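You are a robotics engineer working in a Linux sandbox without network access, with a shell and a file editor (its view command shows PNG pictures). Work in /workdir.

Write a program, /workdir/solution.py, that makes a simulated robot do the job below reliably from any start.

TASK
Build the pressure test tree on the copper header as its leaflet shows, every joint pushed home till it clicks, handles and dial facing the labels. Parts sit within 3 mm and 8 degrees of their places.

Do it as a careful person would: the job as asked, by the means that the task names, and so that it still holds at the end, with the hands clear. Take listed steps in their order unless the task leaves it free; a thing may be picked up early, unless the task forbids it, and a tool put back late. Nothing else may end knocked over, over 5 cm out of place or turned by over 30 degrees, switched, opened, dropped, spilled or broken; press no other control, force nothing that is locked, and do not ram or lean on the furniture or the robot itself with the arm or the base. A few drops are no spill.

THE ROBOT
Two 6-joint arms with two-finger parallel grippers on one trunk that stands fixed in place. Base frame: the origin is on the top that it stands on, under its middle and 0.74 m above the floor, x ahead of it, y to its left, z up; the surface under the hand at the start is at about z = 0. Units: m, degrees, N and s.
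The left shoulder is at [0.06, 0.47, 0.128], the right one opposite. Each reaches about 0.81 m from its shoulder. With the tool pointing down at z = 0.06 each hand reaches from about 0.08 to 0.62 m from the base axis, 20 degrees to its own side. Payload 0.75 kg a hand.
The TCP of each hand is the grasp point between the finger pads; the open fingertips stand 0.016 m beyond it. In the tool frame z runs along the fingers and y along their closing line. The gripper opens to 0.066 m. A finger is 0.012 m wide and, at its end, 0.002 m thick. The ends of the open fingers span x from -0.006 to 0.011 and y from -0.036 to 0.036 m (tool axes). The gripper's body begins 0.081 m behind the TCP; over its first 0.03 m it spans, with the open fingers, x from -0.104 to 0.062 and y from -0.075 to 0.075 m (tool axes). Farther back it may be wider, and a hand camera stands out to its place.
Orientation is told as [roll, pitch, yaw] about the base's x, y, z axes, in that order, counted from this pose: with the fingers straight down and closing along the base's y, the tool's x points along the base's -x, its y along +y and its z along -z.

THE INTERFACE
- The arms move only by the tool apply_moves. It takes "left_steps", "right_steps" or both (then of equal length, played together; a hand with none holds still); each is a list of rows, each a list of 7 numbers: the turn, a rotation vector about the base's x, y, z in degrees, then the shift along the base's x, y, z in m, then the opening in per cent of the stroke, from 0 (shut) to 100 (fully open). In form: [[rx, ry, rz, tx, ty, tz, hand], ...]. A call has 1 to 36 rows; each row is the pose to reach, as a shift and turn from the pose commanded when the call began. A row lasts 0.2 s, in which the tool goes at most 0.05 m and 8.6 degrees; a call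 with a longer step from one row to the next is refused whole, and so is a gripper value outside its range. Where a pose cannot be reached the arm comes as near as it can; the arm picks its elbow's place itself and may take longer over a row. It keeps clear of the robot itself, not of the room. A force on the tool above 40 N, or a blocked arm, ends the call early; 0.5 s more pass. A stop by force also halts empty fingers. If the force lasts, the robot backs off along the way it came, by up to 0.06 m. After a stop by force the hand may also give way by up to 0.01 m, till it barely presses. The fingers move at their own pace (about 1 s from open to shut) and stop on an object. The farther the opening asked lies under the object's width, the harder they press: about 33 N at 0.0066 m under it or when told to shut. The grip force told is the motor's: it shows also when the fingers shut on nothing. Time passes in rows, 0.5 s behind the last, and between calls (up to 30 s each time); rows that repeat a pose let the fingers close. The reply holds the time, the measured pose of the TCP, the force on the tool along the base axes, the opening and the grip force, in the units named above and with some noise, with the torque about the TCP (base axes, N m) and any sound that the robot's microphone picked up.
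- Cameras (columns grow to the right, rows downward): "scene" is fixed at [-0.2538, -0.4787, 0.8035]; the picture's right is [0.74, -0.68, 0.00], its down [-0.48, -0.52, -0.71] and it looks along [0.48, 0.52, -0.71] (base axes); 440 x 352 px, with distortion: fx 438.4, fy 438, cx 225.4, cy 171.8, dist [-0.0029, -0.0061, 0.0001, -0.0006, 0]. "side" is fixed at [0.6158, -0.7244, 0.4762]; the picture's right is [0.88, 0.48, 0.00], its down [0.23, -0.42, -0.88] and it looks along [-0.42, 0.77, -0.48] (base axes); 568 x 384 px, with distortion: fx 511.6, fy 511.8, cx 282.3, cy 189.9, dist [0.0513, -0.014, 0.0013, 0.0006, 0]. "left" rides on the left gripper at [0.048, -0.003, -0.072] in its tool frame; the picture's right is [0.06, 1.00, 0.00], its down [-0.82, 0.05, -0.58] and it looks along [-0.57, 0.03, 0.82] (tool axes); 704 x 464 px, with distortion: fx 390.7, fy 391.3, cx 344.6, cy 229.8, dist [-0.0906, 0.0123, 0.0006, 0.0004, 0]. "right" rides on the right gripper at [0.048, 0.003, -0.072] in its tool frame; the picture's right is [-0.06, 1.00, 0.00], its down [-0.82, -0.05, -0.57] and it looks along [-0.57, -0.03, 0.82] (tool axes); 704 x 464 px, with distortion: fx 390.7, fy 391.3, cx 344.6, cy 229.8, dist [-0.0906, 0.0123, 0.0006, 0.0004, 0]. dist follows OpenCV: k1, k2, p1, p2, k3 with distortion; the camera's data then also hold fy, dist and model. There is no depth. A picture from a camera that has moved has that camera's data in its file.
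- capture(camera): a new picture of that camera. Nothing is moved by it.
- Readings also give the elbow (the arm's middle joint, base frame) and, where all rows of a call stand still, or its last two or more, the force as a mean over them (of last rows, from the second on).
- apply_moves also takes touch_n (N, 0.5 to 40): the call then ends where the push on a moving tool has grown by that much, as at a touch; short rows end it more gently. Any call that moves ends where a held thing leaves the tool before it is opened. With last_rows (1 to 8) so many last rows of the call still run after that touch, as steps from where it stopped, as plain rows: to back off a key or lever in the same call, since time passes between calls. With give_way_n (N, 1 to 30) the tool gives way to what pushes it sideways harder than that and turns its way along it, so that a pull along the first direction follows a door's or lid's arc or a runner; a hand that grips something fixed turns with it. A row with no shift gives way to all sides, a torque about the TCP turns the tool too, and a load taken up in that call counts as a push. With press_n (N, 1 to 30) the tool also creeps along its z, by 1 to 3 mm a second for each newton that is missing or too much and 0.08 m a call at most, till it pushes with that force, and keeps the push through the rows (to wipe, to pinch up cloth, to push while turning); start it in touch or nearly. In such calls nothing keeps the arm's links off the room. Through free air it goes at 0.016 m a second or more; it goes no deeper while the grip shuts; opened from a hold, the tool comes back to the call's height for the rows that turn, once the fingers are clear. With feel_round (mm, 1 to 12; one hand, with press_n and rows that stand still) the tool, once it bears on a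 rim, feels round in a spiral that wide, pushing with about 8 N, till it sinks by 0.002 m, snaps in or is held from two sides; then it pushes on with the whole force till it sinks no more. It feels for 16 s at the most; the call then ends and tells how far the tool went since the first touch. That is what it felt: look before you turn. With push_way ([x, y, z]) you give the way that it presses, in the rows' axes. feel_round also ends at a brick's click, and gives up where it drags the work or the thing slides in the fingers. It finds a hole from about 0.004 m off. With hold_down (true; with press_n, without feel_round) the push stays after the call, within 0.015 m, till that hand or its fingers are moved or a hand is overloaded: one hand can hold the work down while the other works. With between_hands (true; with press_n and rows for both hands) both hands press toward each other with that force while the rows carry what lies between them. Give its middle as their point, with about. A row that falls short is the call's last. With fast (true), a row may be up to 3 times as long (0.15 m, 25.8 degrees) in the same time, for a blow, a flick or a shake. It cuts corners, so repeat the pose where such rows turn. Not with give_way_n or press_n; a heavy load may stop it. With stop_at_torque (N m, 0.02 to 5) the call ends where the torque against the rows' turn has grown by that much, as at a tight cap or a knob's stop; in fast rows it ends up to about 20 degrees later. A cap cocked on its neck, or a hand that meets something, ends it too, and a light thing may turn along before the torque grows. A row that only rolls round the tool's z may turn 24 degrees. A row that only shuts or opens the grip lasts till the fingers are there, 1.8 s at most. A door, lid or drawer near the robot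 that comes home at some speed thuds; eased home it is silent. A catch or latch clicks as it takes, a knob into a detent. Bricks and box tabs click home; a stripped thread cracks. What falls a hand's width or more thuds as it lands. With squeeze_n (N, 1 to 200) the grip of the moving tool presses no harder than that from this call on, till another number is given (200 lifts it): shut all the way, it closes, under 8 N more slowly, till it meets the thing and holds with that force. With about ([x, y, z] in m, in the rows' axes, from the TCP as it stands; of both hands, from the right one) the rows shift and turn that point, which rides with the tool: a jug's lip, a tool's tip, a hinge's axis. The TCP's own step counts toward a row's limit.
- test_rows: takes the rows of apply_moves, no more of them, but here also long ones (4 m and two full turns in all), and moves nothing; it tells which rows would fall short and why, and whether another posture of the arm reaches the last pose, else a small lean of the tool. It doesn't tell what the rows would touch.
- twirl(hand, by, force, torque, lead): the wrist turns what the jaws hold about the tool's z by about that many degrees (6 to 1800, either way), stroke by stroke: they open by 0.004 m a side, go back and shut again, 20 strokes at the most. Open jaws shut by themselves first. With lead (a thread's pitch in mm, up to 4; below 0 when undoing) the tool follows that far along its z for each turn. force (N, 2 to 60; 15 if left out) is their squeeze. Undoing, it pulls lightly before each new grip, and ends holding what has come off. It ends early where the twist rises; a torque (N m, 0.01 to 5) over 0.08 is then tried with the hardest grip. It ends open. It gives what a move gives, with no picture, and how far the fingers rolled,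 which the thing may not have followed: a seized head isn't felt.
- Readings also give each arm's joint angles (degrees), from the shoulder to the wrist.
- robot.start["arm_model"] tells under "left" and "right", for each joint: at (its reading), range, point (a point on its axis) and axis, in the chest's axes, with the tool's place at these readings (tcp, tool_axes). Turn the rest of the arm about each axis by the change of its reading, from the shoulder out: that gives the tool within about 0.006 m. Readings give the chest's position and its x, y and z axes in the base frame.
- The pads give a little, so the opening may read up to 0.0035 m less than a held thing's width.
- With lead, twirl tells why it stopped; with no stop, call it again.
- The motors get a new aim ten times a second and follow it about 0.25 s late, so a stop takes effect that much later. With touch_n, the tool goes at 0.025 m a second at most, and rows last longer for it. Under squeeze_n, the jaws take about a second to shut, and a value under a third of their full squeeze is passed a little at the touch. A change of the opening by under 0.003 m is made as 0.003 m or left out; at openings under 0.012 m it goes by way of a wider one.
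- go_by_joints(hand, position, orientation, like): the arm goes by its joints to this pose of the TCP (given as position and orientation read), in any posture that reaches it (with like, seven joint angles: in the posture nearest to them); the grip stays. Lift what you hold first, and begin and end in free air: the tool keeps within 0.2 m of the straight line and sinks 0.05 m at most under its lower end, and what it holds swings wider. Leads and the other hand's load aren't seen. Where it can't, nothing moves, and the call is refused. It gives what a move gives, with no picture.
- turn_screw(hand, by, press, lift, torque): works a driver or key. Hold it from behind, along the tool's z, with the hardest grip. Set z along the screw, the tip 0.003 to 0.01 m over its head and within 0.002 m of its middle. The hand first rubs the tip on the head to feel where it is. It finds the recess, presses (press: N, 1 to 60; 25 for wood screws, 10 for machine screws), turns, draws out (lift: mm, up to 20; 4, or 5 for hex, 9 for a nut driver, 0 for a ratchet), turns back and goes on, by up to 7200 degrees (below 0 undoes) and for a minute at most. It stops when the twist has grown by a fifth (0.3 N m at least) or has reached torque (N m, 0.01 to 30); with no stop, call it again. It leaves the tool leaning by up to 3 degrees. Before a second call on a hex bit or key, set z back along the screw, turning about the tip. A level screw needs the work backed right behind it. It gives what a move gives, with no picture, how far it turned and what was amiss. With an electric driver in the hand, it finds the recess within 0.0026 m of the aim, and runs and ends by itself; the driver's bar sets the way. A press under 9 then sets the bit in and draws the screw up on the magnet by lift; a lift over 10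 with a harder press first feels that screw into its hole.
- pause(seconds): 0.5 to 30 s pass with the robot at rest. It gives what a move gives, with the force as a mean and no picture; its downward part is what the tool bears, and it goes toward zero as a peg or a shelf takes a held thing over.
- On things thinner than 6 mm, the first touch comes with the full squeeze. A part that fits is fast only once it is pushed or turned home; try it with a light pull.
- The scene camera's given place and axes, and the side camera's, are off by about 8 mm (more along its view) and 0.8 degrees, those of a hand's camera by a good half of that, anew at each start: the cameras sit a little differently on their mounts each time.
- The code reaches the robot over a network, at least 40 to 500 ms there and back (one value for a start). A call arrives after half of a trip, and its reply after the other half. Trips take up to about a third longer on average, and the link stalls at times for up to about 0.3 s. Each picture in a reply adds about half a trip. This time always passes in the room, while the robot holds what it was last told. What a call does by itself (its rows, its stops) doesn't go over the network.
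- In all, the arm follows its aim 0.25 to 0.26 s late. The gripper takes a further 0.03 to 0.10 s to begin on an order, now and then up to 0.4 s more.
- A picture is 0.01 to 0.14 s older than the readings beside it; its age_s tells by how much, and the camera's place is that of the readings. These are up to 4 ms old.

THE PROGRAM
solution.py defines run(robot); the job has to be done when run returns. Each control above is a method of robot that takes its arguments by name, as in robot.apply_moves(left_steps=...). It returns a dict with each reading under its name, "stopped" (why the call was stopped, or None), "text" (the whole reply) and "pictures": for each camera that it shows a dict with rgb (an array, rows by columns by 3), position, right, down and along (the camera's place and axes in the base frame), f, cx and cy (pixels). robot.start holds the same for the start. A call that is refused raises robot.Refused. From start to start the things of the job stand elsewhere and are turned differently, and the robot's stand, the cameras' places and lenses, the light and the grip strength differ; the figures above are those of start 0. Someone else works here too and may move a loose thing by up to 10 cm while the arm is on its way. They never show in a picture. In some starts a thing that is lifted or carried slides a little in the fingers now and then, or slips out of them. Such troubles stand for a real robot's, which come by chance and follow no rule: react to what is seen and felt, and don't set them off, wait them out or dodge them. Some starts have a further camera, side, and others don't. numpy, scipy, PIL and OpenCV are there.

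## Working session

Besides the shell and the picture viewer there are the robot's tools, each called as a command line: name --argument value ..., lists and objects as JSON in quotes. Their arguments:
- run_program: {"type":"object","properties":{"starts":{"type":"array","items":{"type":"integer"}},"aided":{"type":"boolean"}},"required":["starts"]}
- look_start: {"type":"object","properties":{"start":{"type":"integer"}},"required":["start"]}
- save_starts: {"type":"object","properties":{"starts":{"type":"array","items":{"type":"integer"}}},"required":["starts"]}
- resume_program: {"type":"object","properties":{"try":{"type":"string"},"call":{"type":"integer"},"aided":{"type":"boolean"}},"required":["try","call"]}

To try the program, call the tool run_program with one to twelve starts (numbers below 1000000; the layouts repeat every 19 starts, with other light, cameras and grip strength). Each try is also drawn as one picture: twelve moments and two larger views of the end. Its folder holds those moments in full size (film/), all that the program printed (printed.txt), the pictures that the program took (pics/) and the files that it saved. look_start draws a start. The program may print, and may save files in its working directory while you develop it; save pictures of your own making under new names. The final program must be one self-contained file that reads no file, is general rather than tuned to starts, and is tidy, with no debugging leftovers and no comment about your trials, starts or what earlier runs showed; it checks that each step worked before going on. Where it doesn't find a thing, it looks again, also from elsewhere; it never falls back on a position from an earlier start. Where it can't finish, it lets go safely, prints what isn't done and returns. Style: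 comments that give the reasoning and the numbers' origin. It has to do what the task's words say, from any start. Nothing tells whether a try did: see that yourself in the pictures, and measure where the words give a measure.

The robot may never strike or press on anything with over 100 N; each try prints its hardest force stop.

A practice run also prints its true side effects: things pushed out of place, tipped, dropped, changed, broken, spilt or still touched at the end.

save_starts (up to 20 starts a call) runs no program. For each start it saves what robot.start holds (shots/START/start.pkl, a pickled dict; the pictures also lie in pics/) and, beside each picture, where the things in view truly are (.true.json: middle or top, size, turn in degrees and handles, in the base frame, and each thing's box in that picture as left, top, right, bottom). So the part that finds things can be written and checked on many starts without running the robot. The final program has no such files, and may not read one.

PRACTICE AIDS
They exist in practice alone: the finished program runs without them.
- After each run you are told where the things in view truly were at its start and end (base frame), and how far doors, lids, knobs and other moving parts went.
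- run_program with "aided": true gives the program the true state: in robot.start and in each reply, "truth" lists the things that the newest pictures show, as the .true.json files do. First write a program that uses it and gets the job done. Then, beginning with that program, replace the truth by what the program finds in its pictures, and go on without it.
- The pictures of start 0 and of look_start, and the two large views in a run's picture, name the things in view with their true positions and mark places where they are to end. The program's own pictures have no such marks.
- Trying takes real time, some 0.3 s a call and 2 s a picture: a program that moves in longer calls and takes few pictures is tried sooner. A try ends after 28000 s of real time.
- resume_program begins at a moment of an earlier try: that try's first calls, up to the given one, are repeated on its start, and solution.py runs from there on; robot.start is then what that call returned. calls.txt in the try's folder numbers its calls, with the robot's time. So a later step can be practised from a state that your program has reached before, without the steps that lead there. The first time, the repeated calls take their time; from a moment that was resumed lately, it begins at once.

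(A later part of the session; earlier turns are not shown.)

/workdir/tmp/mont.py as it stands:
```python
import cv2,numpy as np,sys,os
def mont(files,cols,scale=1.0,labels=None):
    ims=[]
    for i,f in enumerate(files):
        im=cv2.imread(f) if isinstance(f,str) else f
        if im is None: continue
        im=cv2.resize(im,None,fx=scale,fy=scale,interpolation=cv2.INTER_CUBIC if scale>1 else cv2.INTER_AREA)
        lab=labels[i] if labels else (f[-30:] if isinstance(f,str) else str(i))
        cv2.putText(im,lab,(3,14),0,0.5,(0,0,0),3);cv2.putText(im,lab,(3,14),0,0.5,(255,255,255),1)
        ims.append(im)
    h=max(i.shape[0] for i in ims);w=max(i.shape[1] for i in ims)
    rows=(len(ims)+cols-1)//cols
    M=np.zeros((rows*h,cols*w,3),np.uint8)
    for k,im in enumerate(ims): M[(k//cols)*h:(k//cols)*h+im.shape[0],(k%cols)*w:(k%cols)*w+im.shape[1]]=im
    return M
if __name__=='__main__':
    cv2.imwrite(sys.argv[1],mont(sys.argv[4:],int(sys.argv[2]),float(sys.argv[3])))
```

```bash
cd /workdir/dev/src; cat 60_search.py 65_plan.py
```

```text
# ----------------------------------------------------------------------------------------------------------- search

MAP_CORNER, MAP_STEP, MAP_SIZE = np.array([0, -0.6]), 3 * MM, (210, 420)
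MAP_PLACES = np.c_[np.c_[tuple(grid(*map(np.arange, MAP_SIZE)))] * MAP_STEP + MAP_CORNER, np.zeros(np.prod(MAP_SIZE))]


def top_view(views, height, material):
    """The bench from above: the chance of a material at a height. A top at that height shows in all pictures and a
    side face only in some, so the lower third of the pictures decides."""
    places = MAP_PLACES + [0, 0, height]
    layers = np.full((len(views), len(places)), np.inf, "f4")
    for layer, view in zip(layers, views):
        shown = view.shows(places, 0.5)
        columns, rows = view.lens.project(carry(inv(view.camera), places[shown])).round().astype(int).T
        layer[shown] = material((tone(view.light[rows, columns]) - view.wood)[:, 0])
    count = np.isfinite(layers).sum(0)
    return np.where(count, np.sort(layers, 0)[count // 3, np.arange(len(places))], 0).reshape(MAP_SIZE)


# Both go by warmth beside the bench's: pine has 0.25, brass and copper over 0.6, paper -0.5.
def pine(warmth):
    return np.interp(warmth, [-0.1, 0.3, 0.5, 0.7], [0, 1, 1, 0.5])


def paper(warmth):
    return np.interp(warmth, [-0.35, -0.15], [1, 0])


def find_border(top, corners, heading, skew):
    """The level pose at which a top view has its material to the left of a line of corners (mm) and not to the right,
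    and how far that holds (0 to 1)."""
    corners = np.c_[corners, np.zeros(len(corners))] * MM
    probes = []
    for a, b in zip(corners, corners[1:]):
        left, n = np.cross([0, 0, 1], b - a) / norm(b - a), int(norm(b - a) / (25 * MM)) + 1
        line = a + np.outer((np.arange(n) + 0.5) / n, b - a)
        probes.append(line[:, None] + np.outer([14, 6, 2, -2, -6, -14], left) * MM)
    probes, best = np.concatenate(probes).reshape(-1, 3), shift(0.3, 0.03) @ turn(Z, heading)
    for spans, counts in (((0.26, 0.5, skew), (87, 167, 5)), ((8 * MM, 8 * MM, skew / 2), (17, 17, 17))):
        x, y, yaw = grid(*(np.unique(np.linspace(-span, span, n)) for span, n in zip(spans, counts)))
        poses, scores = shift(x, y) @ best @ turn(Z, yaw), []
        for some in np.array_split(poses, 20):
            cells = ((carry(some, probes)[..., 1::-1] - MAP_CORNER[::-1]) / MAP_STEP).astype("f4")
            values = cv2.remap(top, cells, None, cv2.INTER_LINEAR).reshape(len(some), -1, 2, 3).mean((1, 3))
            scores.append(values[:, 0] - values[:, 1])
        scores = np.concatenate(scores)
        best = poses[scores.argmax()]
    return best, scores.max()


def rectangle(shape):
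    (x0, y0, _), (x1, y1, _) = shape.bounds[[0, -1]] / MM
    return [(x0, y0), (x1, y0), (x1, y1), (x0, y1), (x0, y0)]


def probe(view, maps, materials, wanted, seen):
    """For each row of points in the camera's axes, the share that shows one of the materials (or, unwanted, none).

    A third of the unwanted points may show it, as those that lie before or behind the part do.
    """
    index = np.clip(view.lens.project(seen) + 1, 0, view.lens.size - 1).astype(int) // 2
    share = sum(maps[material][index[..., 1], index[..., 0]].mean(-1) for material in materials) / 255
    return share if wanted else np.minimum(1.5 * (1 - share), 1)


def guess_poses(view, maps, part):
    """The likeliest poses of a part in one picture, with their scores.

    Each way in which it can rest is tried at every heading, wherever the colour of its first probes shows.
    """
    (colour,), keys, _ = part.probes[0]
    rows, columns = np.nonzero(cv2.blur(maps[colour], (2, 2)) > 127)
    if not len(rows):
        return []
    to_camera, kept = inv(view.camera), []
    for rests in part.kind.rests:
        found = []
        for rest in rests:
            turned = turn(Z, around(12)) @ rest
            key = carry(turned, keys).mean(1)
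            seeds = view.on_level(2 * np.c_[columns, rows], key[0, Z])
            seeds = seeds[(norm(seeds - view.camera[:3, 3], axis=1) < 0.45) & (seeds[:, X] < 0.6)]
            seeds = seeds[np.unique((seeds[:, :2] // (4 * MM)) @ [1000, 1], return_index=True)[1]]
            seed, yaw = grid(np.arange(len(seeds)), np.arange(len(turned)))
            scores, seen = np.ones(len(seed)), carry(to_camera, seeds).astype("f4")
            for materials, points, wanted in part.probes[::-1]:
                offsets = ((carry(turned, points) - key[:, None]) @ to_camera[:3, :3].T).astype("f4")
                share = probe(view, maps, materials, wanted, seen[seed, None] + offsets[yaw])
                seed, yaw, scores = (a[share > 0.2] for a in (seed, yaw, scores * abs(share) ** (1 / len(part.probes))))
            found += [(scores[i], shift(*(seeds[seed[i]] - key[yaw[i]])) @ turned[yaw[i]]) for i in np.argsort(-scores)[:300]]
        found.sort(key=lambda guess: -guess[0])
        for _ in range(5):
            if found and found[0][0] > 0.35:
                kept.append(found[0])
                again = part.alike(np.array([pose for _, pose in found]), found[0][1])
                found = [guess for guess, same in zip(found, again) if not same]
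    return kept


def propped(part, pose, view):
    """The pose, and those that look the same in this picture but lie on or lean against something."""
    middle = part.middle(pose)
    ray = view.camera[:3, 3] - middle
    rise, tilt = grid(np.array([0, 6, 12, 19, 27, 36]) * MM, np.array([0, -15, 15, -30, 30]) * DEG)
    tilts = shift(0 * tilt)
    tilts[:, :3, :3] = Rotation.from_rotvec(np.outer(tilt, np.cross(pose[:3, Z], UP))).as_matrix()
    return shift(*(middle + np.outer(rise, ray / ray[Z])).T) @ tilts @ shift(*-middle) @ pose


def rank_guesses(part, views, maps):
    """Guesses (pose and picture) from all pictures, first those that the other pictures bear out."""
    guesses = [(score, pose, view) for view, own in zip(views, maps) for score, pose in guess_poses(view, own, part)]
    if not guesses:
        return []
    poses, total, count = np.array([propped(part, *guess[1:]) for guess in guesses]), 0, 1
    for view, own in zip(views, maps):
        shares = [probe(view, own, materials, wanted, carry(inv(view.camera) @ poses, points))
                  for materials, points, wanted in part.probes]
        shown = view.shows(part.middle(poses[:, :1]))
        total, count = total + shown * abs(np.prod(shares, 0)) ** (1 / len(shares)), count + shown
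    ranks = np.array([guess[:1] for guess in guesses]) * (0.2 + total / count)
    ranks[:, 1:] *= 0.85                            # most things lie flat on the bench
    return [(poses[i, ranks[i].argmax()], guesses[i][2]) for i in np.argsort(-ranks.max(1))]


def views_of(point, views, given, count):
    """The given view, and others that show the point from directions as different as may be."""
    def direction(view):
        return (point - view.camera[:3, 3]) / norm(point - view.camera[:3, 3])

    showing, chosen = [view for view in views if view.shows(point) and view is not given], [given]
    while showing and len(chosen) < count:
        apart = [min(norm(direction(view) - direction(other)) for other in chosen) - 2 * norm(point - view.camera[:3, 3])
                 for view in showing]
        chosen.append(showing.pop(int(np.argmax(apart))))
    return chosen


def match(views, shape, pose, others):
    """How well the colours in the pictures suit the shape at this pose, and how much of it they show."""
    matches, shares = np.transpose([view.colour_match(view.staged([(shape, pose), *others])) for view in views])
    return matches @ shares / (shares.sum() + 1e-9), shares.sum()


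def rests_freely(part, pose, others):
    """Whether a part could be there: on or near the bench, and not inside anything. The block has holes for pipes."""
    skin = carry(pose, part.shape.skin)
    standing = part.kind is PIPE and pose[Z, Z] > 0.9
    return -5 * MM < skin[:, Z].min() < 70 * MM and all(
        shape.distance(carry(inv(at), skin)).min() > -(3 if shape is LEAFLET else 7) * MM
        for shape, at in others if not (standing and shape is PIPE_BLOCK))


def mark_down(views, pose):
    """A pipe's pose, told with the end as its lower that has the dark depth mark 21 mm from it."""
    dips = np.zeros(2)
    for view, end in product(views, (0, 1)):
        to_camera = inv(view.camera) @ (pose @ PIPE.end_for_end if end else pose)
        eye = inv(to_camera)[:2, 3]
        line = np.c_[np.tile(8 * MM * eye / norm(eye), (33, 1)), (JOINT_DEPTH + np.linspace(-6, 6, 33)) * MM]
        if view.shows(carry(pose, on_axis(15, 57))).all():
            brightness = tone(view.sample(view.lens.project(carry(to_camera, line))[None])[0])[:, 2]
            dips[end] += (np.minimum(brightness[:-12], brightness[12:]) - brightness[6:-6]).max()
    return pose @ PIPE.end_for_end if dips[1] > dips[0] else pose


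def find_part(part, views, maps, others, enough, hints=()):
    """The part's pose, or None. A guess from one picture counts only as far as outline and colours fit in several."""
    best, tried = None, []
    hinted = [(pose, view) for pose in hints for view in [view for view in views if view.shows(part.middle(pose))][:1]]
    for guess, view in hinted + rank_guesses(part, views, maps):
        if len(tried) >= 40 or enough > 0.65:
            break
        if sum(part.alike(guess, other) for other in tried) >= 2:
            continue
        tried.append(guess)
        pose, _, found, _ = fit_outline([view], part.shape, guess, trust(guess, 9 * DEG, 6 * MM, part.kind.middle), others)
        if found < 0.4:
            continue
        several = views_of(part.middle(pose), views, view, 4)
        pose, _, found, _ = fit_outline(several, part.shape, pose, trust(pose, 9 * DEG, 6 * MM, part.kind.middle), others)
        colours, shown = match(several, part.shape, pose, others)
        score = found * np.sqrt(colours) * min(1, shown / 1.5)
        if score > enough and rests_freely(part, pose, others):
            best, enough = pose, score
    return mark_down(views, best) if best is not None and part.kind is PIPE and abs(best[Z, Z]) < 0.9 else best


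# --------------------------------------------------------------------------------------------------------- planning

STAND_OFF = 60 * MM                                 # a hand comes and goes this far along its fingers
LIFT = 45 * MM                                      # a part is lifted this far, which also clears its socket by 25 mm
SIGHT_LINE = np.array([-0.5, 0, 0.866])             # from the camera to the pads, in the tool's axes
GRIP_SPOT = 3 * MM                                  # the middle of the pads lies at this x in the tool


def grasps(part, pose, leans):
    """Tool poses in the part's frame, with width, opening and dislike. At no lean the tool points down the axis."""
    found, down = [], np.arctan2(-pose[Z, Y], -pose[Z, X])
    for height, width, dislike, *headings in part.kind.holds:
        heading, lean, flip, depth, spare = grid(headings[0] if headings else down + around(15), np.multiply(leans, DEG),
                                                 (0, 1), np.array([5, 9, 13]) * MM, np.array([8, 15]) * MM)
        tool = shift(z=height * MM) @ pointing(heading, lean, flip) @ shift(-GRIP_SPOT, 0, depth - FINGERTIP[Z])
        # Shallow grips may squeeze a round part out, and tight openings may land on it. Held along its axis, a part
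        # touches only the very tips and can rock between them. Seen end on, it hides how it leans.
        dislike = (dislike + 0.6 * ((13 * MM - depth) / (8 * MM)) ** 2 + 0.9 * (spare < 10 * MM) + 0.3 * np.cos(lean) ** 2
                   + 0.6 * (tool[:, Z, :3] @ SIGHT_LINE) ** 4)
        found.append((tool, np.full(len(tool), width * MM), np.minimum(width * MM + spare, STROKE), dislike))
    return [np.concatenate(column) for column in zip(*found)]


def fits_fingers(part, tools, widths, openings):
    """Whether the fingers can come, and shut though 2 mm astray, without meeting a handle, shoulder or the like."""
    skin, fits = carry(inv(tools), part.shape.skin), np.ones(len(tools), bool)
    astray = np.array([[2, 0, -2], [-2, 0, -2]]) * MM
    coming = np.outer([0, 12, 24, 36], UP) * MM
    for values, shifts, least in ((widths, astray, -1.4 * MM), (openings, coming, 2.5 * MM)):
        for value in np.unique(values):
            points = skin[values == value][:, None] + shifts[:, None]
            distance = finger_shape(round(value / MM, 1)).distance(points.reshape(-1, 3))
            fits[values == value] &= distance.reshape(len(points), -1).min(1) > least
    return fits & (skin[..., Z].min(1) > BODY[:, Z].max() + 8 * MM)


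def with_ways(tools, back=STAND_OFF, lift=LIFT):
    """Each tool pose, followed by those on the way back along the fingers and on the way up."""
    return np.stack([tools, tools @ shift(z=-back / 4), tools @ shift(z=-back), shift(z=lift) @ tools], 1)


def joint_strain(arm, tools):
    """The strain that the joints' ranges alone put on each row of tool poses; a wrist must not flip within a row."""
    joints = arm.joints_for(tools)
    table = np.tile(AMPLE, (len(tools), 1))
    table[:, SLACK] = np.where(abs(np.diff(joints, axis=1)).max((1, 2)) < 45 * DEG, slack(joints).min(1), 0)
    return strain(table)


def room_strain(arm, tools, openings, things):
    """The strain that the bench and the things add to that."""
    joints, openings = arm.joints_for(tools), np.broadcast_to(openings, len(tools))
    table = np.zeros((len(tools), len(LEAST)))
    for opening in np.unique(openings):
        rows = clearances(arm, joints[openings == opening].reshape(-1, 6), opening, things)
        table[openings == opening] = rows.reshape(-1, tools.shape[1], len(LEAST)).min(1)
    table[:, SLACK] = AMPLE[SLACK]
    return strain(table)


def cheapest(costs, more, most=3000):
    """The least total, and its index, of known costs and further ones that are slow to reckon."""
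    order = np.argsort(costs)[:min(most, np.isfinite(costs).sum())]
    best = np.inf, None
    for batch in np.array_split(order, len(order) // 100 + 1):
        if not len(batch) or costs[batch[0]] > best[0] - 0.05:
            break
        totals = costs[batch] + more(batch)
        if totals.min() < best[0]:
            best = totals.min(), batch[totals.argmin()]
    return best


def shun(part, tools):
    """An added cost for tool poses like those that have failed, so that something else gets tried."""
    steps = [travel(tool, tools) / np.repeat([30 * DEG, 15 * MM], 3) for tool in part.missed]
    return sum(1.5 * np.exp(-(step ** 2).sum(1)) for step in steps)


def seat_choices(part, place):
    """Poses of a part in its socket, and their dislike: a keyed part that is set in askew must be turned later."""
    yaws = around(15)
    return shift(z=part.kind.play) @ place @ turn(Z, yaws), part.kind.keyed * (yaws != 0) * (1.2 + abs(yaws) / np.pi)


class Pick:
    def __init__(self, arm, cost, pose, grasp, width, opening):
        self.arm, self.cost, self.pose, self.grasp, self.width, self.opening = arm, cost, pose, grasp, width, opening


def possible_picks(arm, part, pose, leans, things):
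    """The grasps with which the arm can take the part where it is, with width, opening and cost."""
    tools, widths, openings, costs = grasps(part, pose, leans)
    pointing_down = -(pose @ tools)[:, Z, Z]
    costs = costs + shun(part, pose @ tools) + np.where(pointing_down > (-0.1 if abs(pose[Z, Z]) > 0.7 else 0.4), 0, np.inf)
    for test in (lambda i: joint_strain(arm, with_ways(pose @ tools[i])),
                 lambda i: np.where(carry(pose @ tools[i], [FINGERTIP])[:, 0, Z] > LEAST[TIPS_BENCH], 0, np.inf),
                 lambda i: room_strain(arm, with_ways(pose @ tools[i])[:, :2], openings[i], things),
                 lambda i: np.where(fits_fingers(part, tools[i], widths[i], openings[i]), 0, np.inf)):
        left = np.flatnonzero(np.isfinite(costs))
        for batch in np.array_split(left, len(left) // 400 + 1) if len(left) else ():
            costs[batch] += test(batch)
    left = np.argsort(costs)[:min(np.isfinite(costs).sum(), 600)]
    return tools[left], widths[left], openings[left], costs[left]


def plan_pick(arm, part, pose, place, things):
    """The best pick from which the part can go straight into its place, and the best of any; each may be None."""
    direct, any_pick = [], []
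    for told in [pose, pose @ part.kind.end_for_end] if part.either_end and pose[Z, Z] < 0.9 else [pose]:
        tools, widths, openings, costs = possible_picks(arm, part, told, range(0, 181, 15), things)
        if not len(costs):
            continue
        best = (costs + 2 * (1 + (told @ tools)[:, Z, Z])).argmin()     # upright tools can lay it down most freely
        any_pick.append(Pick(arm, costs[best], told, tools[best], widths[best], openings[best]))
        seats, dislikes = seat_choices(part, place)
        i, j = grid(np.arange(len(tools)), np.arange(len(seats)))
        ways = with_ways(seats[j] @ tools[i])
        cost, k = cheapest(costs[i] + dislikes[j] + joint_strain(arm, ways),
                           lambda k: room_strain(arm, ways[k], openings[i[k]], things))
        if k is not None:
            direct.append(Pick(arm, cost, told, tools[i[k]], widths[i[k]], openings[i[k]]))
    return best_of(direct), best_of(any_pick)


def best_of(picks):
    return min(filter(None, picks), key=lambda pick: pick.cost, default=None)


def plan_seat(arm, part, held, opening, place, things):
    """The best pose in its socket for a part that lies so in the hand, or None."""
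    seats, dislikes = seat_choices(part, place)
    ways = with_ways(seats @ inv(held))
    swing = abs(arm.joints_for(ways[:, -1]) - arm.joints).max(1)
    _, k = cheapest(dislikes + 0.15 * swing + joint_strain(arm, ways), lambda k: room_strain(arm, ways[k], opening, things))
    return None if k is None else seats[k]


def plan_twist(arm, part, pose, angle, things):
    """The best pick for turning a seated part by the angle or a share of it, and the angle that it allows."""
    tools, widths, openings, costs = possible_picks(arm, part, pose, (0, 10, 20, 30, 45, 60), things)
    if not len(costs):
        return None, 0
    angles = np.array([angle * share for share in (1, 0.75, 0.5, 0.3)] + [(angle - 2 * np.pi * np.sign(angle)) * share
                                                                          for share in (1, 0.7, 0.5)])
    angles = angles[(abs(angles) < 200 * DEG) & (abs(wrap(angle - angles)) < abs(angle))]
    i, j = grid(np.arange(len(tools)), np.arange(len(angles)))
    arc = pose @ turn(Z, np.outer(angles[j], np.linspace(0, 1, 9))) @ tools[i, None]
    ways = np.concatenate([arc, arc[:, -1:] @ shift(z=-STAND_OFF)], 1)
    rest = abs(wrap(angle - angles))
    cost, k = cheapest(costs[i] + (2 * (rest > DEG) + rest + 0.1 * abs(angles))[j] + joint_strain(arm, ways),
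                       lambda k: room_strain(arm, ways[k], openings[i[k]], things))
    if k is None:
        return None, 0
    return Pick(arm, cost, pose, tools[i[k]], widths[i[k]], openings[i[k]]), angles[j[k]]


def plan_touch(arm, part, point, stroke, things):
    """The cost of the best pose from which the shut fingertips, set on a point, can make a stroke; and that pose."""
    heading, lean, roll = grid(around(30), np.array([0, 8, 16, 24, 32, 45]) * DEG, around(30))
    tools = shift(*point) @ pointing(heading, lean) @ turn(Z, roll) @ shift(*-FINGERTIP)
    ways = with_ways(tools)
    ways[:, 1] = shift(*stroke) @ tools
    costs = (lean / (25 * DEG)) ** 2 + 0.1 * abs(arm.joints_for(tools)[:, 5]) + shun(part, tools) + joint_strain(arm, ways)
    cost, k = cheapest(costs, lambda k: room_strain(arm, ways[k], 0, things))
    return cost, None if k is None else tools[k]


def rest_choices(arm, part, held, opening, things, random):
    """Poses on free spots of the bench in which the arm can let the part go: a mixed lot, the easier ones first."""
    spots = BENCH[(BENCH[:, X] > 0.1) & (BENCH[:, X] < 0.47)][::3]
    room = np.min([shape.distance(carry(inv(pose), spots * [1, 1, 0] + [0, 0, 10 * MM])) - margin
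                   for shape, pose, _, margin in things], 0)
    spots = spots[room > 62 * MM]
    rests = np.array([rest for rests in part.kind.rests if rests is not STANDING for rest in rests])
    if not part.kind.keyed:
        rests = rests @ turn(Z, around(20))
    rests = rests[np.argsort((rests @ inv(held))[:, Z, Z])[:1]]
    tips = carry(rests @ inv(held), finger_points(opening))[..., Z].min()
    spot, yaw = grid(np.arange(len(spots)), around(30))
    poses = shift(*spots[spot, :2].T, max(2 * MM, 3 * MM - tips)) @ turn(Z, yaw) @ rests
    ways = with_ways(poses @ inv(held))
    costs = joint_strain(arm, ways) + 3 * norm(spots[spot] - arm.tool[:3, 3], axis=1) + random.random(len(ways))
    order = np.argsort(costs)[:min(np.isfinite(costs).sum(), 600)]
    if not len(order):
        return poses[order]
    costs = costs[order] + room_strain(arm, ways[order], opening, things)
    return poses[order[np.argsort(costs)[:np.isfinite(costs).sum()]]]
```

```bash
cd /workdir; grep -v "^  sight" runs/025_start21/printed.txt | cut -c1-260 | tail -n +130 | head -120
```

```text
  spots 1.51 10.19 10.19 10.19 10.19 6.36 10.19 4.35
laid [370.0 -140.0 15.2] [-0.4 0.5 -0.3 -1.1 -1.1 -1.2] [-2.1 -2.7 -0.8]
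   truth ([0.354, -0.149, 0.013], -88.0, 91) seated False home False
== search arrestor: call 777 t=1348 cpu=49
   truth ([0.354, -0.149, 0.013], -88.0, 91) seated False home False
== bring arrestor: call 790 t=1379 cpu=50
pick arrestor right 0.64 [-11.0 -0.6 49.0] 90.00 [48.0 24.7 96.5 -3.0 60.2 -133.9]
  at grasp [0.2 0.0 0.2 1.1 -0.7 -0.7] [0.5 0.7 0.6]
  grip 24.70 26.10
   ! call 805 stopped in row 4 (right hand): the held thing left the tool; the commanded pose is now the measured one heard None
  spots
The arrestor slipped out of the fingers.
   truth ([0.351, -0.15, 0.013], -90.0, 90) seated False home False
== search arrestor: call 805 t=1398 cpu=50
   truth ([0.351, -0.157, 0.013], -90.0, 90) seated False home False
== bring arrestor: call 814 t=1416 cpu=51
pick arrestor right 0.59 [-6.9 -0.9 64.0] 90.00 [47.2 24.3 97.9 -5.5 57.1 -134.7]
  at grasp [-0.0 0.2 -0.0 -0.7 -0.4 -0.7] [-0.1 0.7 1.1]
  grip 24.70 26.10
  in hand [-0.0 0.6 0.1 -1.0 -0.5 -0.0] 0.80
  spots 3.49 5.73 3.68 10.19 4.96 3.50 1.08
laid [370.0 -140.0 16.7] [-0.5 0.5 -0.2 -2.4 -0.9 1.5] [-0.8 -0.7 0.2]
   truth ([0.359, -0.154, 0.013], 3.0, 91) seated False home False
== search arrestor: call 841 t=1468 cpu=54
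   truth ([0.359, -0.154, 0.013], 3.0, 91) seated False home False
== bring arrestor: call 854 t=1497 cpu=56
pick arrestor left 1.55 [-8.0 0.1 90.1] 60.00 [57.9 53.0 49.7 20.8 52.0 141.2]
  at grasp [0.3 -0.1 0.2 2.1 0.2 -0.2] [-2.6 3.2 0.7]
  grip 24.10 26.10
  in hand [1.8 1.0 -0.4 -0.6 -1.9 -1.5] 0.69
  in hand [0.1 -2.2 -0.1 0.2 -0.4 3.7] 0.73
  in hand [-0.1 0.2 0.1 0.2 0.3 -0.1] 0.73
  insert [-0.3 -0.2 23.6] 0.70 20.7/0 18.5/3 13.8/2 11.2/1 6.5/0 3.0/1 1.1/1 0.2/6 [0.2 0.0 -0.2 0.5 -0.6 0.2] [0.4 0.0 5.9]
  socket [0.4 -1.1 1.0] 45.00 0.20
   truth ([0.299, 0.284, 0.196], -113.0, 1) seated True home False
== press arrestor: call 895 t=1556 cpu=57
press left 0.01 0.00
  socket [0.7 -1.6 0.9] 34.29 1.18
  over top [-0.1 -0.1 -0.1 -0.3 1.0 0.2] [2.3 -1.3 1.5]
   ! call 910 None heard snap
pushed True (0 -0 1|-0.3 1.6 0.1) (0 0 10|0.5 1.6 -0.2) (0 0 16|-0.0 1.3 -0.4) (0 1 24|-0.8 1.7 -1.5)
   truth ([0.299, 0.285, 0.195], -113.0, 1) seated True home True
== bring gauge: call 915 t=1585 cpu=58
pick gauge left 2.90 [11.0 -0.0 69.0] 90.00 [75.9 9.6 119.9 -0.3 46.3 -60.3]
  at grasp [-0.0 -0.1 0.1 -0.3 1.5 -0.0] [0.7 -0.5 1.4]
  grip 51.30 51.00
  in hand [3.8 0.9 0.8 -2.8 0.4 -0.6] 0.72
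   ! call 933 stopped in row 8 (left hand): the held thing left the tool; the commanded pose is now the measured one heard thud
  in hand [-0.3 -19.3 2.1 -13.2 2.2 16.2] 0.02
  spots 2.37 2.37 2.37 2.38 2.38 2.35 2.38 2.37 2.38 2.38 2.37 2.37
laid [110.0 100.0 13.0] [0.1 0.1 0.1 -0.1 0.2 -0.7] [-0.3 0.0 2.0]
   truth ([0.178, 0.105, 0.02], 121.0, 74) seated False home False
== search gauge: call 943 t=1630 cpu=65
   truth ([0.178, 0.105, 0.02], 121.0, 74) seated False home False
== bring gauge: call 953 t=1659 cpu=70
pick gauge left 3.01 [2.1 0.0 62.3] 105.00 [71.1 7.5 128.3 2.8 16.6 -168.1]
  at grasp [-0.1 0.0 0.1 0.4 -1.0 0.8] [0.1 1.4 -0.2]
  grip 21.40 51.00
   truth ([0.177, 0.104, 0.02], 121.0, 74) seated False home False
== bring gauge: call 969 t=1696 cpu=71
pick gauge left 3.10 [7.0 -0.0 69.0] 90.00 [69.2 11.6 117.0 7.6 36.6 6.9]
   truth ([0.177, 0.104, 0.02], 121.0, 74) seated False home False
== search gauge: call 972 t=1705 cpu=71
   truth ([0.177, 0.104, 0.02], 121.0, 74) seated False home False
== bring gauge: call 980 t=1716 cpu=74
pick gauge left 3.15 [7.0 -0.0 31.0] 90.00 [74.4 7.8 124.6 -4.2 33.9 -158.1]
  at grasp [-0.2 -0.2 -0.1 0.2 -1.1 1.0] [-0.4 0.3 0.7]
  grip 19.20 19.00
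  in hand [0.4 -0.5 3.0 -1.8 -2.3 -1.3] 0.44
  in hand [-1.3 0.1 -1.1 0.7 0.3 -0.8] 0.46
   ! call 1010 stopped in row 3 (left hand): it sank and bears again, or is held from two sides; the commanded pose is now the measured one heard None
  insert [0.3 0.8 22.9] 0.10 20.5/-1 18.4/0 17.2/6 felt -1.3/1 -1.5/4 -1.6/5 [0.4 -0.3 0.1 1.1 -0.1 -1.6] [-0.7 -1.6 5.1]
  socket [-0.2 -1.9 1.2] -164.89 0.67
   truth ([0.3, 0.198, 0.193], -166.0, 1) seated True home False
== twist gauge: call 1017 t=1782 cpu=77
twist gauge left 0.79 164.89 [0.0 2.4 71.5] 10.00
   truth ([0.3, 0.198, 0.193], -166.0, 1) seated False home False
== search gauge: call 1021 t=1792 cpu=77
   truth ([0.3, 0.198, 0.193], -166.0, 1) seated True home False
== twist gauge: call 1030 t=1821 cpu=79
twist gauge left 0.62 71.95 [0.0 2.4 71.5] 10.00
  socket [-0.3 -1.0 1.5] -74.93 2.71
  socket [-0.1 -1.7 1.6] -74.68 2.32
  at grasp [-0.3 0.2 -0.1 0.3 0.5 0.1] [0.1 -0.9 0.5]
  grip 21.40 22.00
  twisted [0.4 -0.1 0.5 -0.7 -0.6 -0.5] [-3.6 2.2 3.9]
  socket [1.2 -0.5 1.6] 1.85 1.46
   truth ([0.302, 0.199, 0.193], -90.0, 1) seated True home False
== press gauge: call 1049 t=1847 cpu=80
press left 0.02 0.00
  socket [1.7 -0.4 1.7] 0.31 1.05
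  over top [-0.1 -0.1 0.0 -0.6 0.3 3.2] [1.2 -1.3 0.4]
   ! call 1066 None heard snap
pushed True (3 -2 1|2.0 0.5 1.3) (1 -1 7|2.0 0.3 -0.5) (-0 1 11|0.9 -0.1 -0.7) (0 -1 21|-0.1 0.3 -0.9) (-1 2 24|-0.9 -0.2 -1.9)
   truth ([0.3, 0.199, 0.192], -90.0, 0) seated True home True
== bring nipple: call 1071 t=1878 cpu=80
pick nipple right 2.05 [-8.0 -0.1 46.1] 60.00 [59.0 56.3 42.6 -8.2 59.8 -166.9]
  at grasp [-0.4 0.0 0.1 -1.2 -0.7 -0.6] [-3.1 -4.6 0.5]
  grip 23.60 24.00
  in hand [-0.6 1.0 -0.3 -0.5 -0.6 -0.2] 0.80
  in hand [-1.2 1.0 -0.5 1.5 0.2 -2.0] 0.76
  in hand [-1.0 0.2 -0.4 0.1 0.0 -0.1] 0.69
  insert [-1.3 0.2 28.9] -1.40 28.3/0 25.1/1 21.5/1 16.2/-0 13.1/-0 6.4/1 5.3/0 4.9/1 3.9/0 2.1/1 1.0/1 1.0/3 0.8/6 [0.3 0.3 -0.4 0.4 0.3 0.8] [1.7 -0.2 6.3]
  socket [0.4 -0.4 1.1] 121.34 0.29
   truth ([0.301, 0.114, 0.182], -153.0, 1) seated True home False
== press nipple: call 1120 t=1948 cpu=82
press left 0.01 0.00
  socket [1.4 -0.4 1.1] 124.39 0.16
  over top [-0.0 -0.2 0.0 -0.2 1.2 2.1] [2.3 -3.4 2.0]
   ! call 1139 None heard snap
pushed True (1 0 -1|1.2 0.6 1.4) (0 -0 3|1.2 1.0 0.7) (1 -1 13|1.2 1.6 0.3) (-0 0 18|0.9 1.4 0.0) (-0 1 24|0.3 1.7 -0.9)
   truth ([0.3, 0.115, 0.18], -152.0, 0) seated True home True
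== end: call 1145 t=1987 cpu=82
home [True, True, True, True, True, True, True, True, True]
```

```bash
cd /workdir; grep -n "" runs/025_start21/printed.txt | sed -n '/== bring gauge: call 953/,/== press gauge/p' | cut -c1-200; cat tmp/p1.py; cat dev/src/30_vision.py
```

```text
224:== bring gauge: call 953 t=1659 cpu=70
225:pick gauge left 3.01 [2.1 0.0 62.3] 105.00 [71.1 7.5 128.3 2.8 16.6 -168.1]
226:  sight gauge [-1.7 -0.9 0.5 0.1 -1.3 -2.7] 0.50 180 0.41
227:  sight gauge [-0.3 -0.0 0.5 -0.7 0.3 -0.4] 0.49 180 0.41
228:  at grasp [-0.1 0.0 0.1 0.4 -1.0 0.8] [0.1 1.4 -0.2]
229:  grip 21.40 51.00
230:   truth ([0.177, 0.104, 0.02], 121.0, 74) seated False home False
231:== bring gauge: call 969 t=1696 cpu=71
232:pick gauge left 3.10 [7.0 -0.0 69.0] 90.00 [69.2 11.6 117.0 7.6 36.6 6.9]
233:  sight gauge [-0.3 -0.1 0.3 0.4 -1.6 -0.0] 0.30 129 0.25
234:   truth ([0.177, 0.104, 0.02], 121.0, 74) seated False home False
235:== search gauge: call 972 t=1705 cpu=71
236:   truth ([0.177, 0.104, 0.02], 121.0, 74) seated False home False
237:== bring gauge: call 980 t=1716 cpu=74
238:pick gauge left 3.15 [7.0 -0.0 31.0] 90.00 [74.4 7.8 124.6 -4.2 33.9 -158.1]
239:  sight gauge [0.1 -0.0 -0.2 0.6 -0.0 0.1] 0.66 127 0.55
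240:  sight gauge [-0.1 0.1 0.2 -0.6 -0.0 0.2] 0.60 136 0.50
241:  at grasp [-0.2 -0.2 -0.1 0.2 -1.1 1.0] [-0.4 0.3 0.7]
242:  grip 19.20 19.00
243:  in hand [0.4 -0.5 3.0 -1.8 -2.3 -1.3] 0.44
244:  in hand [-1.3 0.1 -1.1 0.7 0.3 -0.8] 0.46
245:   ! call 1010 stopped in row 3 (left hand): it sank and bears again, or is held from two sides; the commanded pose is now the measured one heard None
246:  insert [0.3 0.8 22.9] 0.10 20.5/-1 18.4/0 17.2/6 felt -1.3/1 -1.5/4 -1.6/5 [0.4 -0.3 0.1 1.1 -0.1 -1.6] [-0.7 -1.6 5.1]
247:  sight gauge [-0.7 0.1 0.1 -0.2 -1.9 -0.0] 0.44 86 0.35
248:  socket [-0.2 -1.9 1.2] -164.89 0.67
249:   truth ([0.3, 0.198, 0.193], -166.0, 1) seated True home False
250:== twist gauge: call 1017 t=1782 cpu=77
251:twist gauge left 0.79 164.89 [0.0 2.4 71.5] 10.00
252:  sight gauge [0.2 -0.7 -3.2 -1.6 1.0 -0.1] 0.32 95 0.18
253:   truth ([0.3, 0.198, 0.193], -166.0, 1) seated False home False
254:== search gauge: call 1021 t=1792 cpu=77
255:  sight gauge [2.6 1.3 -11.9 -0.6 0.4 1.6] 0.60 529 0.47
256:  sight gauge [0.5 1.1 11.5 -0.7 -0.3 2.2] 0.61 549 0.45
257:  sight gauge [1.7 1.4 12.4 -1.6 0.7 1.2] 0.51 534 0.35
258:  sight gauge [-0.3 -1.7 0.8 2.5 -2.1 0.7] 0.31 597 0.18
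259:  sight gauge [-0.1 -0.7 2.1 0.0 -0.7 1.0] 0.22 640 0.12
260:   truth ([0.3, 0.198, 0.193], -166.0, 1) seated True home False
261:== twist gauge: call 1030 t=1821 cpu=79
262:twist gauge left 0.62 71.95 [0.0 2.4 71.5] 10.00
263:  sight gauge [-0.2 -0.1 -3.0 0.3 -1.4 -0.1] 0.59 103 0.53
264:  socket [-0.3 -1.0 1.5] -74.93 2.71
265:  sight gauge [-0.4 -0.1 0.2 0.1 -0.8 0.1] 0.57 103 0.50
266:  socket [-0.1 -1.7 1.6] -74.68 2.32
267:  at grasp [-0.3 0.2 -0.1 0.3 0.5 0.1] [0.1 -0.9 0.5]
268:  grip 21.40 22.00
269:  twisted [0.4 -0.1 0.5 -0.7 -0.6 -0.5] [-3.6 2.2 3.9]
270:  sight gauge [-0.0 1.5 1.9 1.2 -0.5 0.1] 0.69 93 0.63
271:  socket [1.2 -0.5 1.6] 1.85 1.46
272:   truth ([0.302, 0.199, 0.193], -90.0, 1) seated True home False
273:== press gauge: call 1049 t=1847 cpu=80
import sys; sys.path.insert(0,'/workdir/dev');sys.path.insert(0,'/workdir/tmp')
from devrun import *
from mont import mont
run,a,b=sys.argv[1],int(sys.argv[2]),int(sys.argv[3]);name=sys.argv[4] if len(sys.argv)>4 else None
L=load('/workdir/runs/'+run);n0=L[0][1].get('n',0);ims=[];lab=[]
for i,(n,k,r) in enumerate(L):
    i+=n0
    if a<=i<=b:
        if n=='capture':
            ims.append(r['pictures'][k['camera']]['rgb'][:,:,::-1].copy());lab.append(str(i))
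            if name: print(i,[(t['centre'],t.get('yaw'),t.get('tilt')) for t in r.get('truth') or [] if short(t['name'])==name])
c=int(sys.argv[5]) if len(sys.argv)>5 else 3
cv2.imwrite('tmp/m.png',mont(ims,c,min(1,1500/704/c),lab))
# ----------------------------------------------------------------------------------------------------------- vision

# Each material's tone beside the bench's, which takes out a camera's cast and exposure: mean and spread, measured
# on pixels inside fitted outlines, with the spreads widened by about a quarter.
COLOURS = np.array([
    [[0.05, -0.02, 0.00], [0.16, 0.05, 0.30]],      # WOOD
    [[0.95, -0.41, -0.22], [0.32, 0.13, 0.25]],     # BRASS
    [[0.90, 0.16, -0.15], [0.28, 0.08, 0.22]],      # COPPER
    [[0.90, 0.93, 0.00], [0.33, 0.28, 0.30]],       # RED
    [[-1.35, 0.03, -0.22], [0.40, 0.14, 0.38]],     # BLUE
    [[-0.35, 0.00, 0.02], [0.15, 0.05, 0.32]],      # WHITE
    [[-0.62, -1.20, -0.27], [0.25, 0.25, 0.30]],    # GREEN
    [[-0.30, 0.03, -1.15], [0.20, 0.06, 0.32]],     # BLACK
    [[1.00, -0.12, -1.00], [0.55, 0.30, 0.32]],     # BORE
], dtype="f4")
PLAIN_WOOD = np.array([0.62, -0.01, 5.13], dtype="f4")
ALIKE = np.eye(len(COLOURS), dtype=bool)            # pairs of materials with no edge to be seen between them
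ALIKE[BORE, [BLACK, BRASS, COPPER]] = ALIKE[[BLACK, BRASS, COPPER], BORE] = True


def tone(light):
    """Warmth, tint and brightness, as logarithms. Light that has bounced off wood changes the first, not the second."""
    red, green, blue = np.moveaxis(np.log(128 * light ** (1 / 2.2) + 6), -1, 0)
    return np.stack([red - blue, red - green + 0.75 * (blue - green), np.maximum(np.maximum(red, green), blue)], -1)


def cast(things, rays):
    """Depth, material and index of the first of the things (shape, pose in the camera) that each ray meets."""
    depth, material, who = np.full(len(rays), np.inf), np.full(len(rays), WOOD), np.full(len(rays), -1)
    for k, (shape, pose) in enumerate(things):
        t, found = shape.cast(-pose[:3, 3] @ pose[:3, :3], rays @ pose[:3, :3])
        nearer = t < depth
        depth[nearer], material[nearer], who[nearer] = t[nearer], found[nearer], k
    return depth, material, who


class Lens:
    def __init__(self, picture, shrink=1):
        self.size = np.array(picture["rgb"].shape[1::-1]) // shrink
        self.focal = np.array([picture["f"], picture.get("fy", picture["f"])]) / shrink
        self.centre = (np.array([picture["cx"], picture["cy"]]) + 0.5) / shrink - 0.5
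        self.distortion = np.array(picture.get("dist", np.zeros(5)), dtype=float)

    def project(self, points):
        depth = np.maximum(points[..., 2], MM)
        x, y = points[..., 0] / depth, points[..., 1] / depth
        k1, k2, p1, p2, _ = self.distortion
        rr = np.minimum(x * x + y * y, 2)           # the polynomial folds back far outside the picture
        scale = 1 + k1 * rr + k2 * rr * rr
        return np.stack([x * scale + 2 * p1 * x * y + p2 * (rr + 2 * x * x),
                         y * scale + p1 * (rr + 2 * y * y) + 2 * p2 * x * y], -1) * self.focal + self.centre

    def rays(self, pixels):
        plane = (np.asarray(pixels, dtype=float) - self.centre) / self.focal
        plane = cv2.undistortPoints(plane.reshape(-1, 1, 2), np.eye(3), self.distortion).reshape(-1, 2)
        rays = np.c_[plane, np.ones(len(plane))]
        return rays / norm(rays, axis=1, keepdims=True)

    def shows(self, pixels, border=0):
        return ((pixels >= border) & (pixels < self.size - 1 - border)).all(-1)


class View:
    """A picture from a hand's camera, with the joint readings and the opening that belong to it.

    A close one is taken at half size: in full detail, round metal mirrors its surroundings all along its outline.
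    """

    def __init__(self, arm, picture, joints, opening, close=False):
        self.arm, self.lens, self.joints = arm, Lens(picture, 1 + close), joints
        self.fingers = finger_shape(round(2 * opening / MM) / 2)
        # Blur mixes light, not its gamma-coded value: only in linear light does a blurred edge stay in its place.
        light = cv2.resize((picture["rgb"].astype("f4") / 128) ** 2.2, self.lens.size, interpolation=cv2.INTER_AREA)
        self.light = cv2.GaussianBlur(light, (0, 0), 0.7)
        tones = tone(self.light[::4, ::4]).reshape(-1, 3)
        wooden = (abs(tones - PLAIN_WOOD) < [0.3, 0.14, 0.9]).all(1)
        wood = np.median(tones[wooden], 0) if wooden.sum() > 200 else PLAIN_WOOD
        self.brightness = wood[2]
        arm.woods.append(wood)
        self.header = None                          # the header's pose in the camera, and how well that is known
        self.maps = None

    @cached_property
    def wood(self):
        """A camera's cast is the same in all its pictures, its exposure is not."""
        return np.r_[np.median(self.arm.woods, 0)[:2], self.brightness].astype("f4")

    @property
    def camera(self):
        return self.arm.tool_at(self.joints) @ self.arm.mount

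    def staged(self, things):
        """The things in the camera's axes, and behind them in the list the fingers."""
        to_camera = inv(self.camera)
        return [(shape, to_camera @ pose) for shape, pose in things] + [(self.fingers, inv(self.arm.mount))]

    def shows(self, points, within=0.42):
        """Whether points are near enough, in the picture and not behind the open fingers."""
        seen = carry(inv(self.camera), np.reshape(points, (-1, 3)))
        return (self.arm.in_sight(seen) & (norm(seen, axis=1) < within)).reshape(np.shape(points)[:-1])

    def sample(self, pixels):
        return cv2.remap(self.light, pixels.astype("f4"), None, cv2.INTER_LINEAR, borderMode=cv2.BORDER_REPLICATE)

    def chances(self, light):
        """How likely each material is for these colours. Heavy tails allow for glints and shadows."""
        off = ((tone(light) - self.wood)[..., None, :] - COLOURS[:, 0]) / COLOURS[:, 1]
        likelihood = (1 + (off * off).sum(-1) / 6) ** -4.5 / COLOURS[:, 1].prod(1)
        return likelihood / (likelihood.sum(-1, keepdims=True) + 0.02)

    def material_maps(self):
        """The chances for every second pixel, in 255ths, one map for each material."""
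        if self.maps is None:
            self.maps = np.moveaxis(255 * self.chances(self.light[::2, ::2]), -1, 0).astype("u1", order="C")
        return self.maps

    def hidden(self, things):
        """Which of every second pixel show the fingers or any of the things, bare wood aside."""
        rows, columns = np.mgrid[0:self.lens.size[1]:4, 0:self.lens.size[0]:4]
        material = cast(self.staged(things), self.lens.rays(np.c_[columns.ravel(), rows.ravel()]))[1]
        mask = cv2.dilate((material != WOOD).reshape(rows.shape).astype("u1"), np.ones((2, 2), "u1"))
        return cv2.resize(mask, tuple((self.lens.size + 1) // 2), interpolation=cv2.INTER_NEAREST) > 0

    def on_level(self, pixels, height):
        """Where the pixels' rays meet a level plane."""
        camera = self.camera
        rays = self.lens.rays(pixels) @ camera[:3, :3].T
        return camera[:3, 3] + rays * ((height - camera[2, 3]) / np.minimum(rays[:, 2], -1e-3))[:, None]

    def outline(self, staged):
        """Where the first staged thing shows an edge between materials that differ: its points, their pixels, the
        edge's normals in the picture, and the materials behind and before it."""
        shape, pose = staged[0]
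        points, tangents = shape.edges(-pose[:3, 3] @ pose[:3, :3])
        seen = carry(pose, points)
        pixels = self.lens.project(seen)
        along = (self.lens.project(seen + 1e-4 * tangents @ pose[:3, :3].T) - pixels) / 1e-4
        length, focal = norm(along, axis=1), self.lens.focal[0]
        keep = (seen[:, 2] > 0.02) & self.lens.shows(pixels, 6) & (length * seen[:, 2] > 0.25 * focal)
        points, pixels, distance = points[keep], pixels[keep], norm(seen[keep], axis=1)
        normals = along[keep, ::-1] * [-1, 1] / length[keep, None]
        if not len(points):
            return points, pixels, normals, np.zeros((2, 0), int)
        rays = self.lens.rays(np.concatenate([pixels + side * normals for side in (-1.6, 1.6, -0.25, 0.25)]))
        depth, material, who = (a.reshape(4, -1) for a in cast(staged, rays))
        # A quarter pixel inside its outline, a round piece of 13 mm radius is nearer by the root term.
        own = (who[2:] == 0) & (abs(depth[2:] - distance) < 2 * MM + np.sqrt(13 * MM * distance / focal))
        covered = (who[:2] != 0) & (depth[:2] < distance - 2 * MM)
        keep = (~ALIKE[material[0], material[1]] & (material[:2] == material[2:]).all(0)
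                & own.any(0) & ~covered.any(0))
        return points[keep], pixels[keep], normals[keep], material[:2, keep]

    def edge_offsets(self, pixels, normals, materials, reach):
        """How far along each normal the picture changes from the one material to the other, and how surely."""
        steps = np.arange(-reach - 3, reach + 4.0)
        across = pixels[:, None] + steps[:, None] * normals[:, None]
        sideways = (normals[:, ::-1] * [1, -1])[:, None]
        profile = sum(self.sample(across + side * sideways) for side in (-1.2, 0, 1.2)) / 3
        chances, each = self.chances(profile), np.arange(len(pixels))
        behind = chances[each, :, materials[0]] - chances[each, :, materials[1]]
        change = np.maximum(behind[:, :-6] + behind[:, 1:-5] - behind[:, 5:-1] - behind[:, 6:], 0) / 4
        colour = profile[:, 5:-1] - profile[:, 1:-5]
        colour /= norm(colour, axis=2, keepdims=True) + 1e-6
        slope = (profile[:, 2:] - profile[:, :-2]) / 2
        before, here, after = ((slope[:, j:slope.shape[1] - 4 + j] * colour).sum(-1) for j in (1, 2, 3))
        peak = (here >= before) & (here > after) & (here > 0)
        offsets = steps[3:-3] + np.clip((before - after) / np.minimum(before - 2 * here + after, -1e-9) / 2, -0.5, 0.5)
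        score = peak * change * here / (abs(here) + 0.05 * profile[:, 3:-3].max(-1) + 1e-3)
        best = (score * np.exp(-0.5 * (offsets / reach) ** 2)).argmax(1)
        score = score[each, best]
        return offsets[each, best], np.minimum(score / 0.3, 1) * (score > 0.06)

    def colour_match(self, staged):
        """How well the picture shows the first staged thing's materials (0 to 1), and the share of it in sight."""
        shape, pose = staged[0]
        corners = self.lens.project(carry(pose, np.concatenate(shape.points)))
        low, high = corners.min(0), corners.max(0)
        step = max(1, np.sqrt(np.prod(high - low) / 1200))
        pixels = np.c_[tuple(grid(np.arange(low[0], high[0], step), np.arange(low[1], high[1], step)))]
        shown = self.lens.shows(pixels)
        if shown.sum() < 20:
            return 0.0, 0.0
        rays = self.lens.rays(pixels)
        _, material, who = cast(staged, rays)
        shown &= who == 0
        if shown.sum() < 20:
            return 0.0, 0.0
        chances, material = self.chances(self.sample(pixels[shown][None])[0]), material[shown]
        means = [chances[material == m, m].mean() for m in set(material) - {WOOD, BORE}
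                 if (material == m).sum() >= 6]
        match = np.exp(np.log(np.add(means, 1e-3)).mean()) if means else 0.0
        return match, shown.sum() / np.isfinite(cast(staged[:1], rays)[0]).sum()


def trust(pose, turns, shifts, height=0.0):
    """The weight of a guess of a pose, from its spreads about and along the parent's axes, at a height on its z."""
    to_parent = np.kron(np.eye(2), pose[:3, :3])
    to_parent[3:, :3] = pose[:3, :3] @ np.cross(np.eye(3), [0, 0, height]).T
    spread = np.r_[np.broadcast_to(turns, 3), np.broadcast_to(shifts, 3)]
    return to_parent.T @ (to_parent / spread[:, None] ** 2)


def fit_outline(views, shape, guess, weight, others=(), reaches=(10, 7, 5, 3, 3), staging=None):
    """Moves a shape from its guessed pose till its outline lies on the pictures' edges, sought ever nearer (pixels).

    Gives the pose, the weight that the pictures lend it, the share of the outline that was found, and its length.
    """
    pose, known, found = guess, np.zeros((6, 6)), np.zeros(0)
    for reach in reaches:
        marks = []
        for view in views:
            staged = staging(pose) if staging else view.staged([(shape, pose), *others])
            points, pixels, normals, materials = view.outline(staged)
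            if len(points) >= 8:
                offsets, sure = view.edge_offsets(pixels, normals, materials, reach)
                aims = (pixels * normals).sum(1) + offsets
                marks.append((view.lens, staged[0][1] @ inv(pose), points, normals, aims, sure))
        if not marks:
            return guess, np.zeros((6, 6)), 0.0, 0
        for scale in np.array([0.6, 0.4, 0.25, 0.2]) * reach:
            slopes, misses = [], []
            for lens, to_camera, points, normals, aims, _ in marks:
                probes = carry(to_camera @ pose, points + 1e-6 * np.eye(4, 3, -1)[:, None])
                across = (lens.project(probes) * normals).sum(-1)
                pull = (across[1:] - across[0]).T / 1e-6
                slopes.append(np.c_[np.cross(points, pull), pull])
                misses.append(aims - across[0])
            slopes, misses = np.concatenate(slopes), np.concatenate(misses)
            sure = np.concatenate([mark[-1] for mark in marks])
            # Neighbouring points err together, so each counts a quarter; far misses hardly count at all.
            counts = 0.25 * sure / (1 + (misses / scale) ** 2) ** 2 / max(1, scale) ** 2
            known = slopes.T @ (slopes * counts[:, None])
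            pose = nudge(pose, np.linalg.solve(known + weight, slopes.T @ (counts * misses) - weight @ gap(guess, pose)))
        found = sure * (abs(misses) < 1.5)
    return pose, known, found.mean(), len(found)
```

```bash
cd /workdir; export OMP_NUM_THREADS=1 OPENBLAS_NUM_THREADS=1; python tmp/p1.py 025_start21 1016 1046 gauge 3
```

```text
1017 [([0.3, 0.198, 0.193], -166.0, 1)]
1019 [([0.3, 0.198, 0.193], -166.0, 1)]
1023 [([0.3, 0.198, 0.193], -166.0, 1)]
1025 [([0.3, 0.198, 0.193], -166.0, 1)]
1028 [([0.3, 0.198, 0.193], -166.0, 1)]
1030 [([0.3, 0.198, 0.193], -166.0, 1)]
1032 [([0.3, 0.198, 0.193], -166.0, 1)]
1036 [([0.3, 0.198, 0.193], -166.0, 1)]
```

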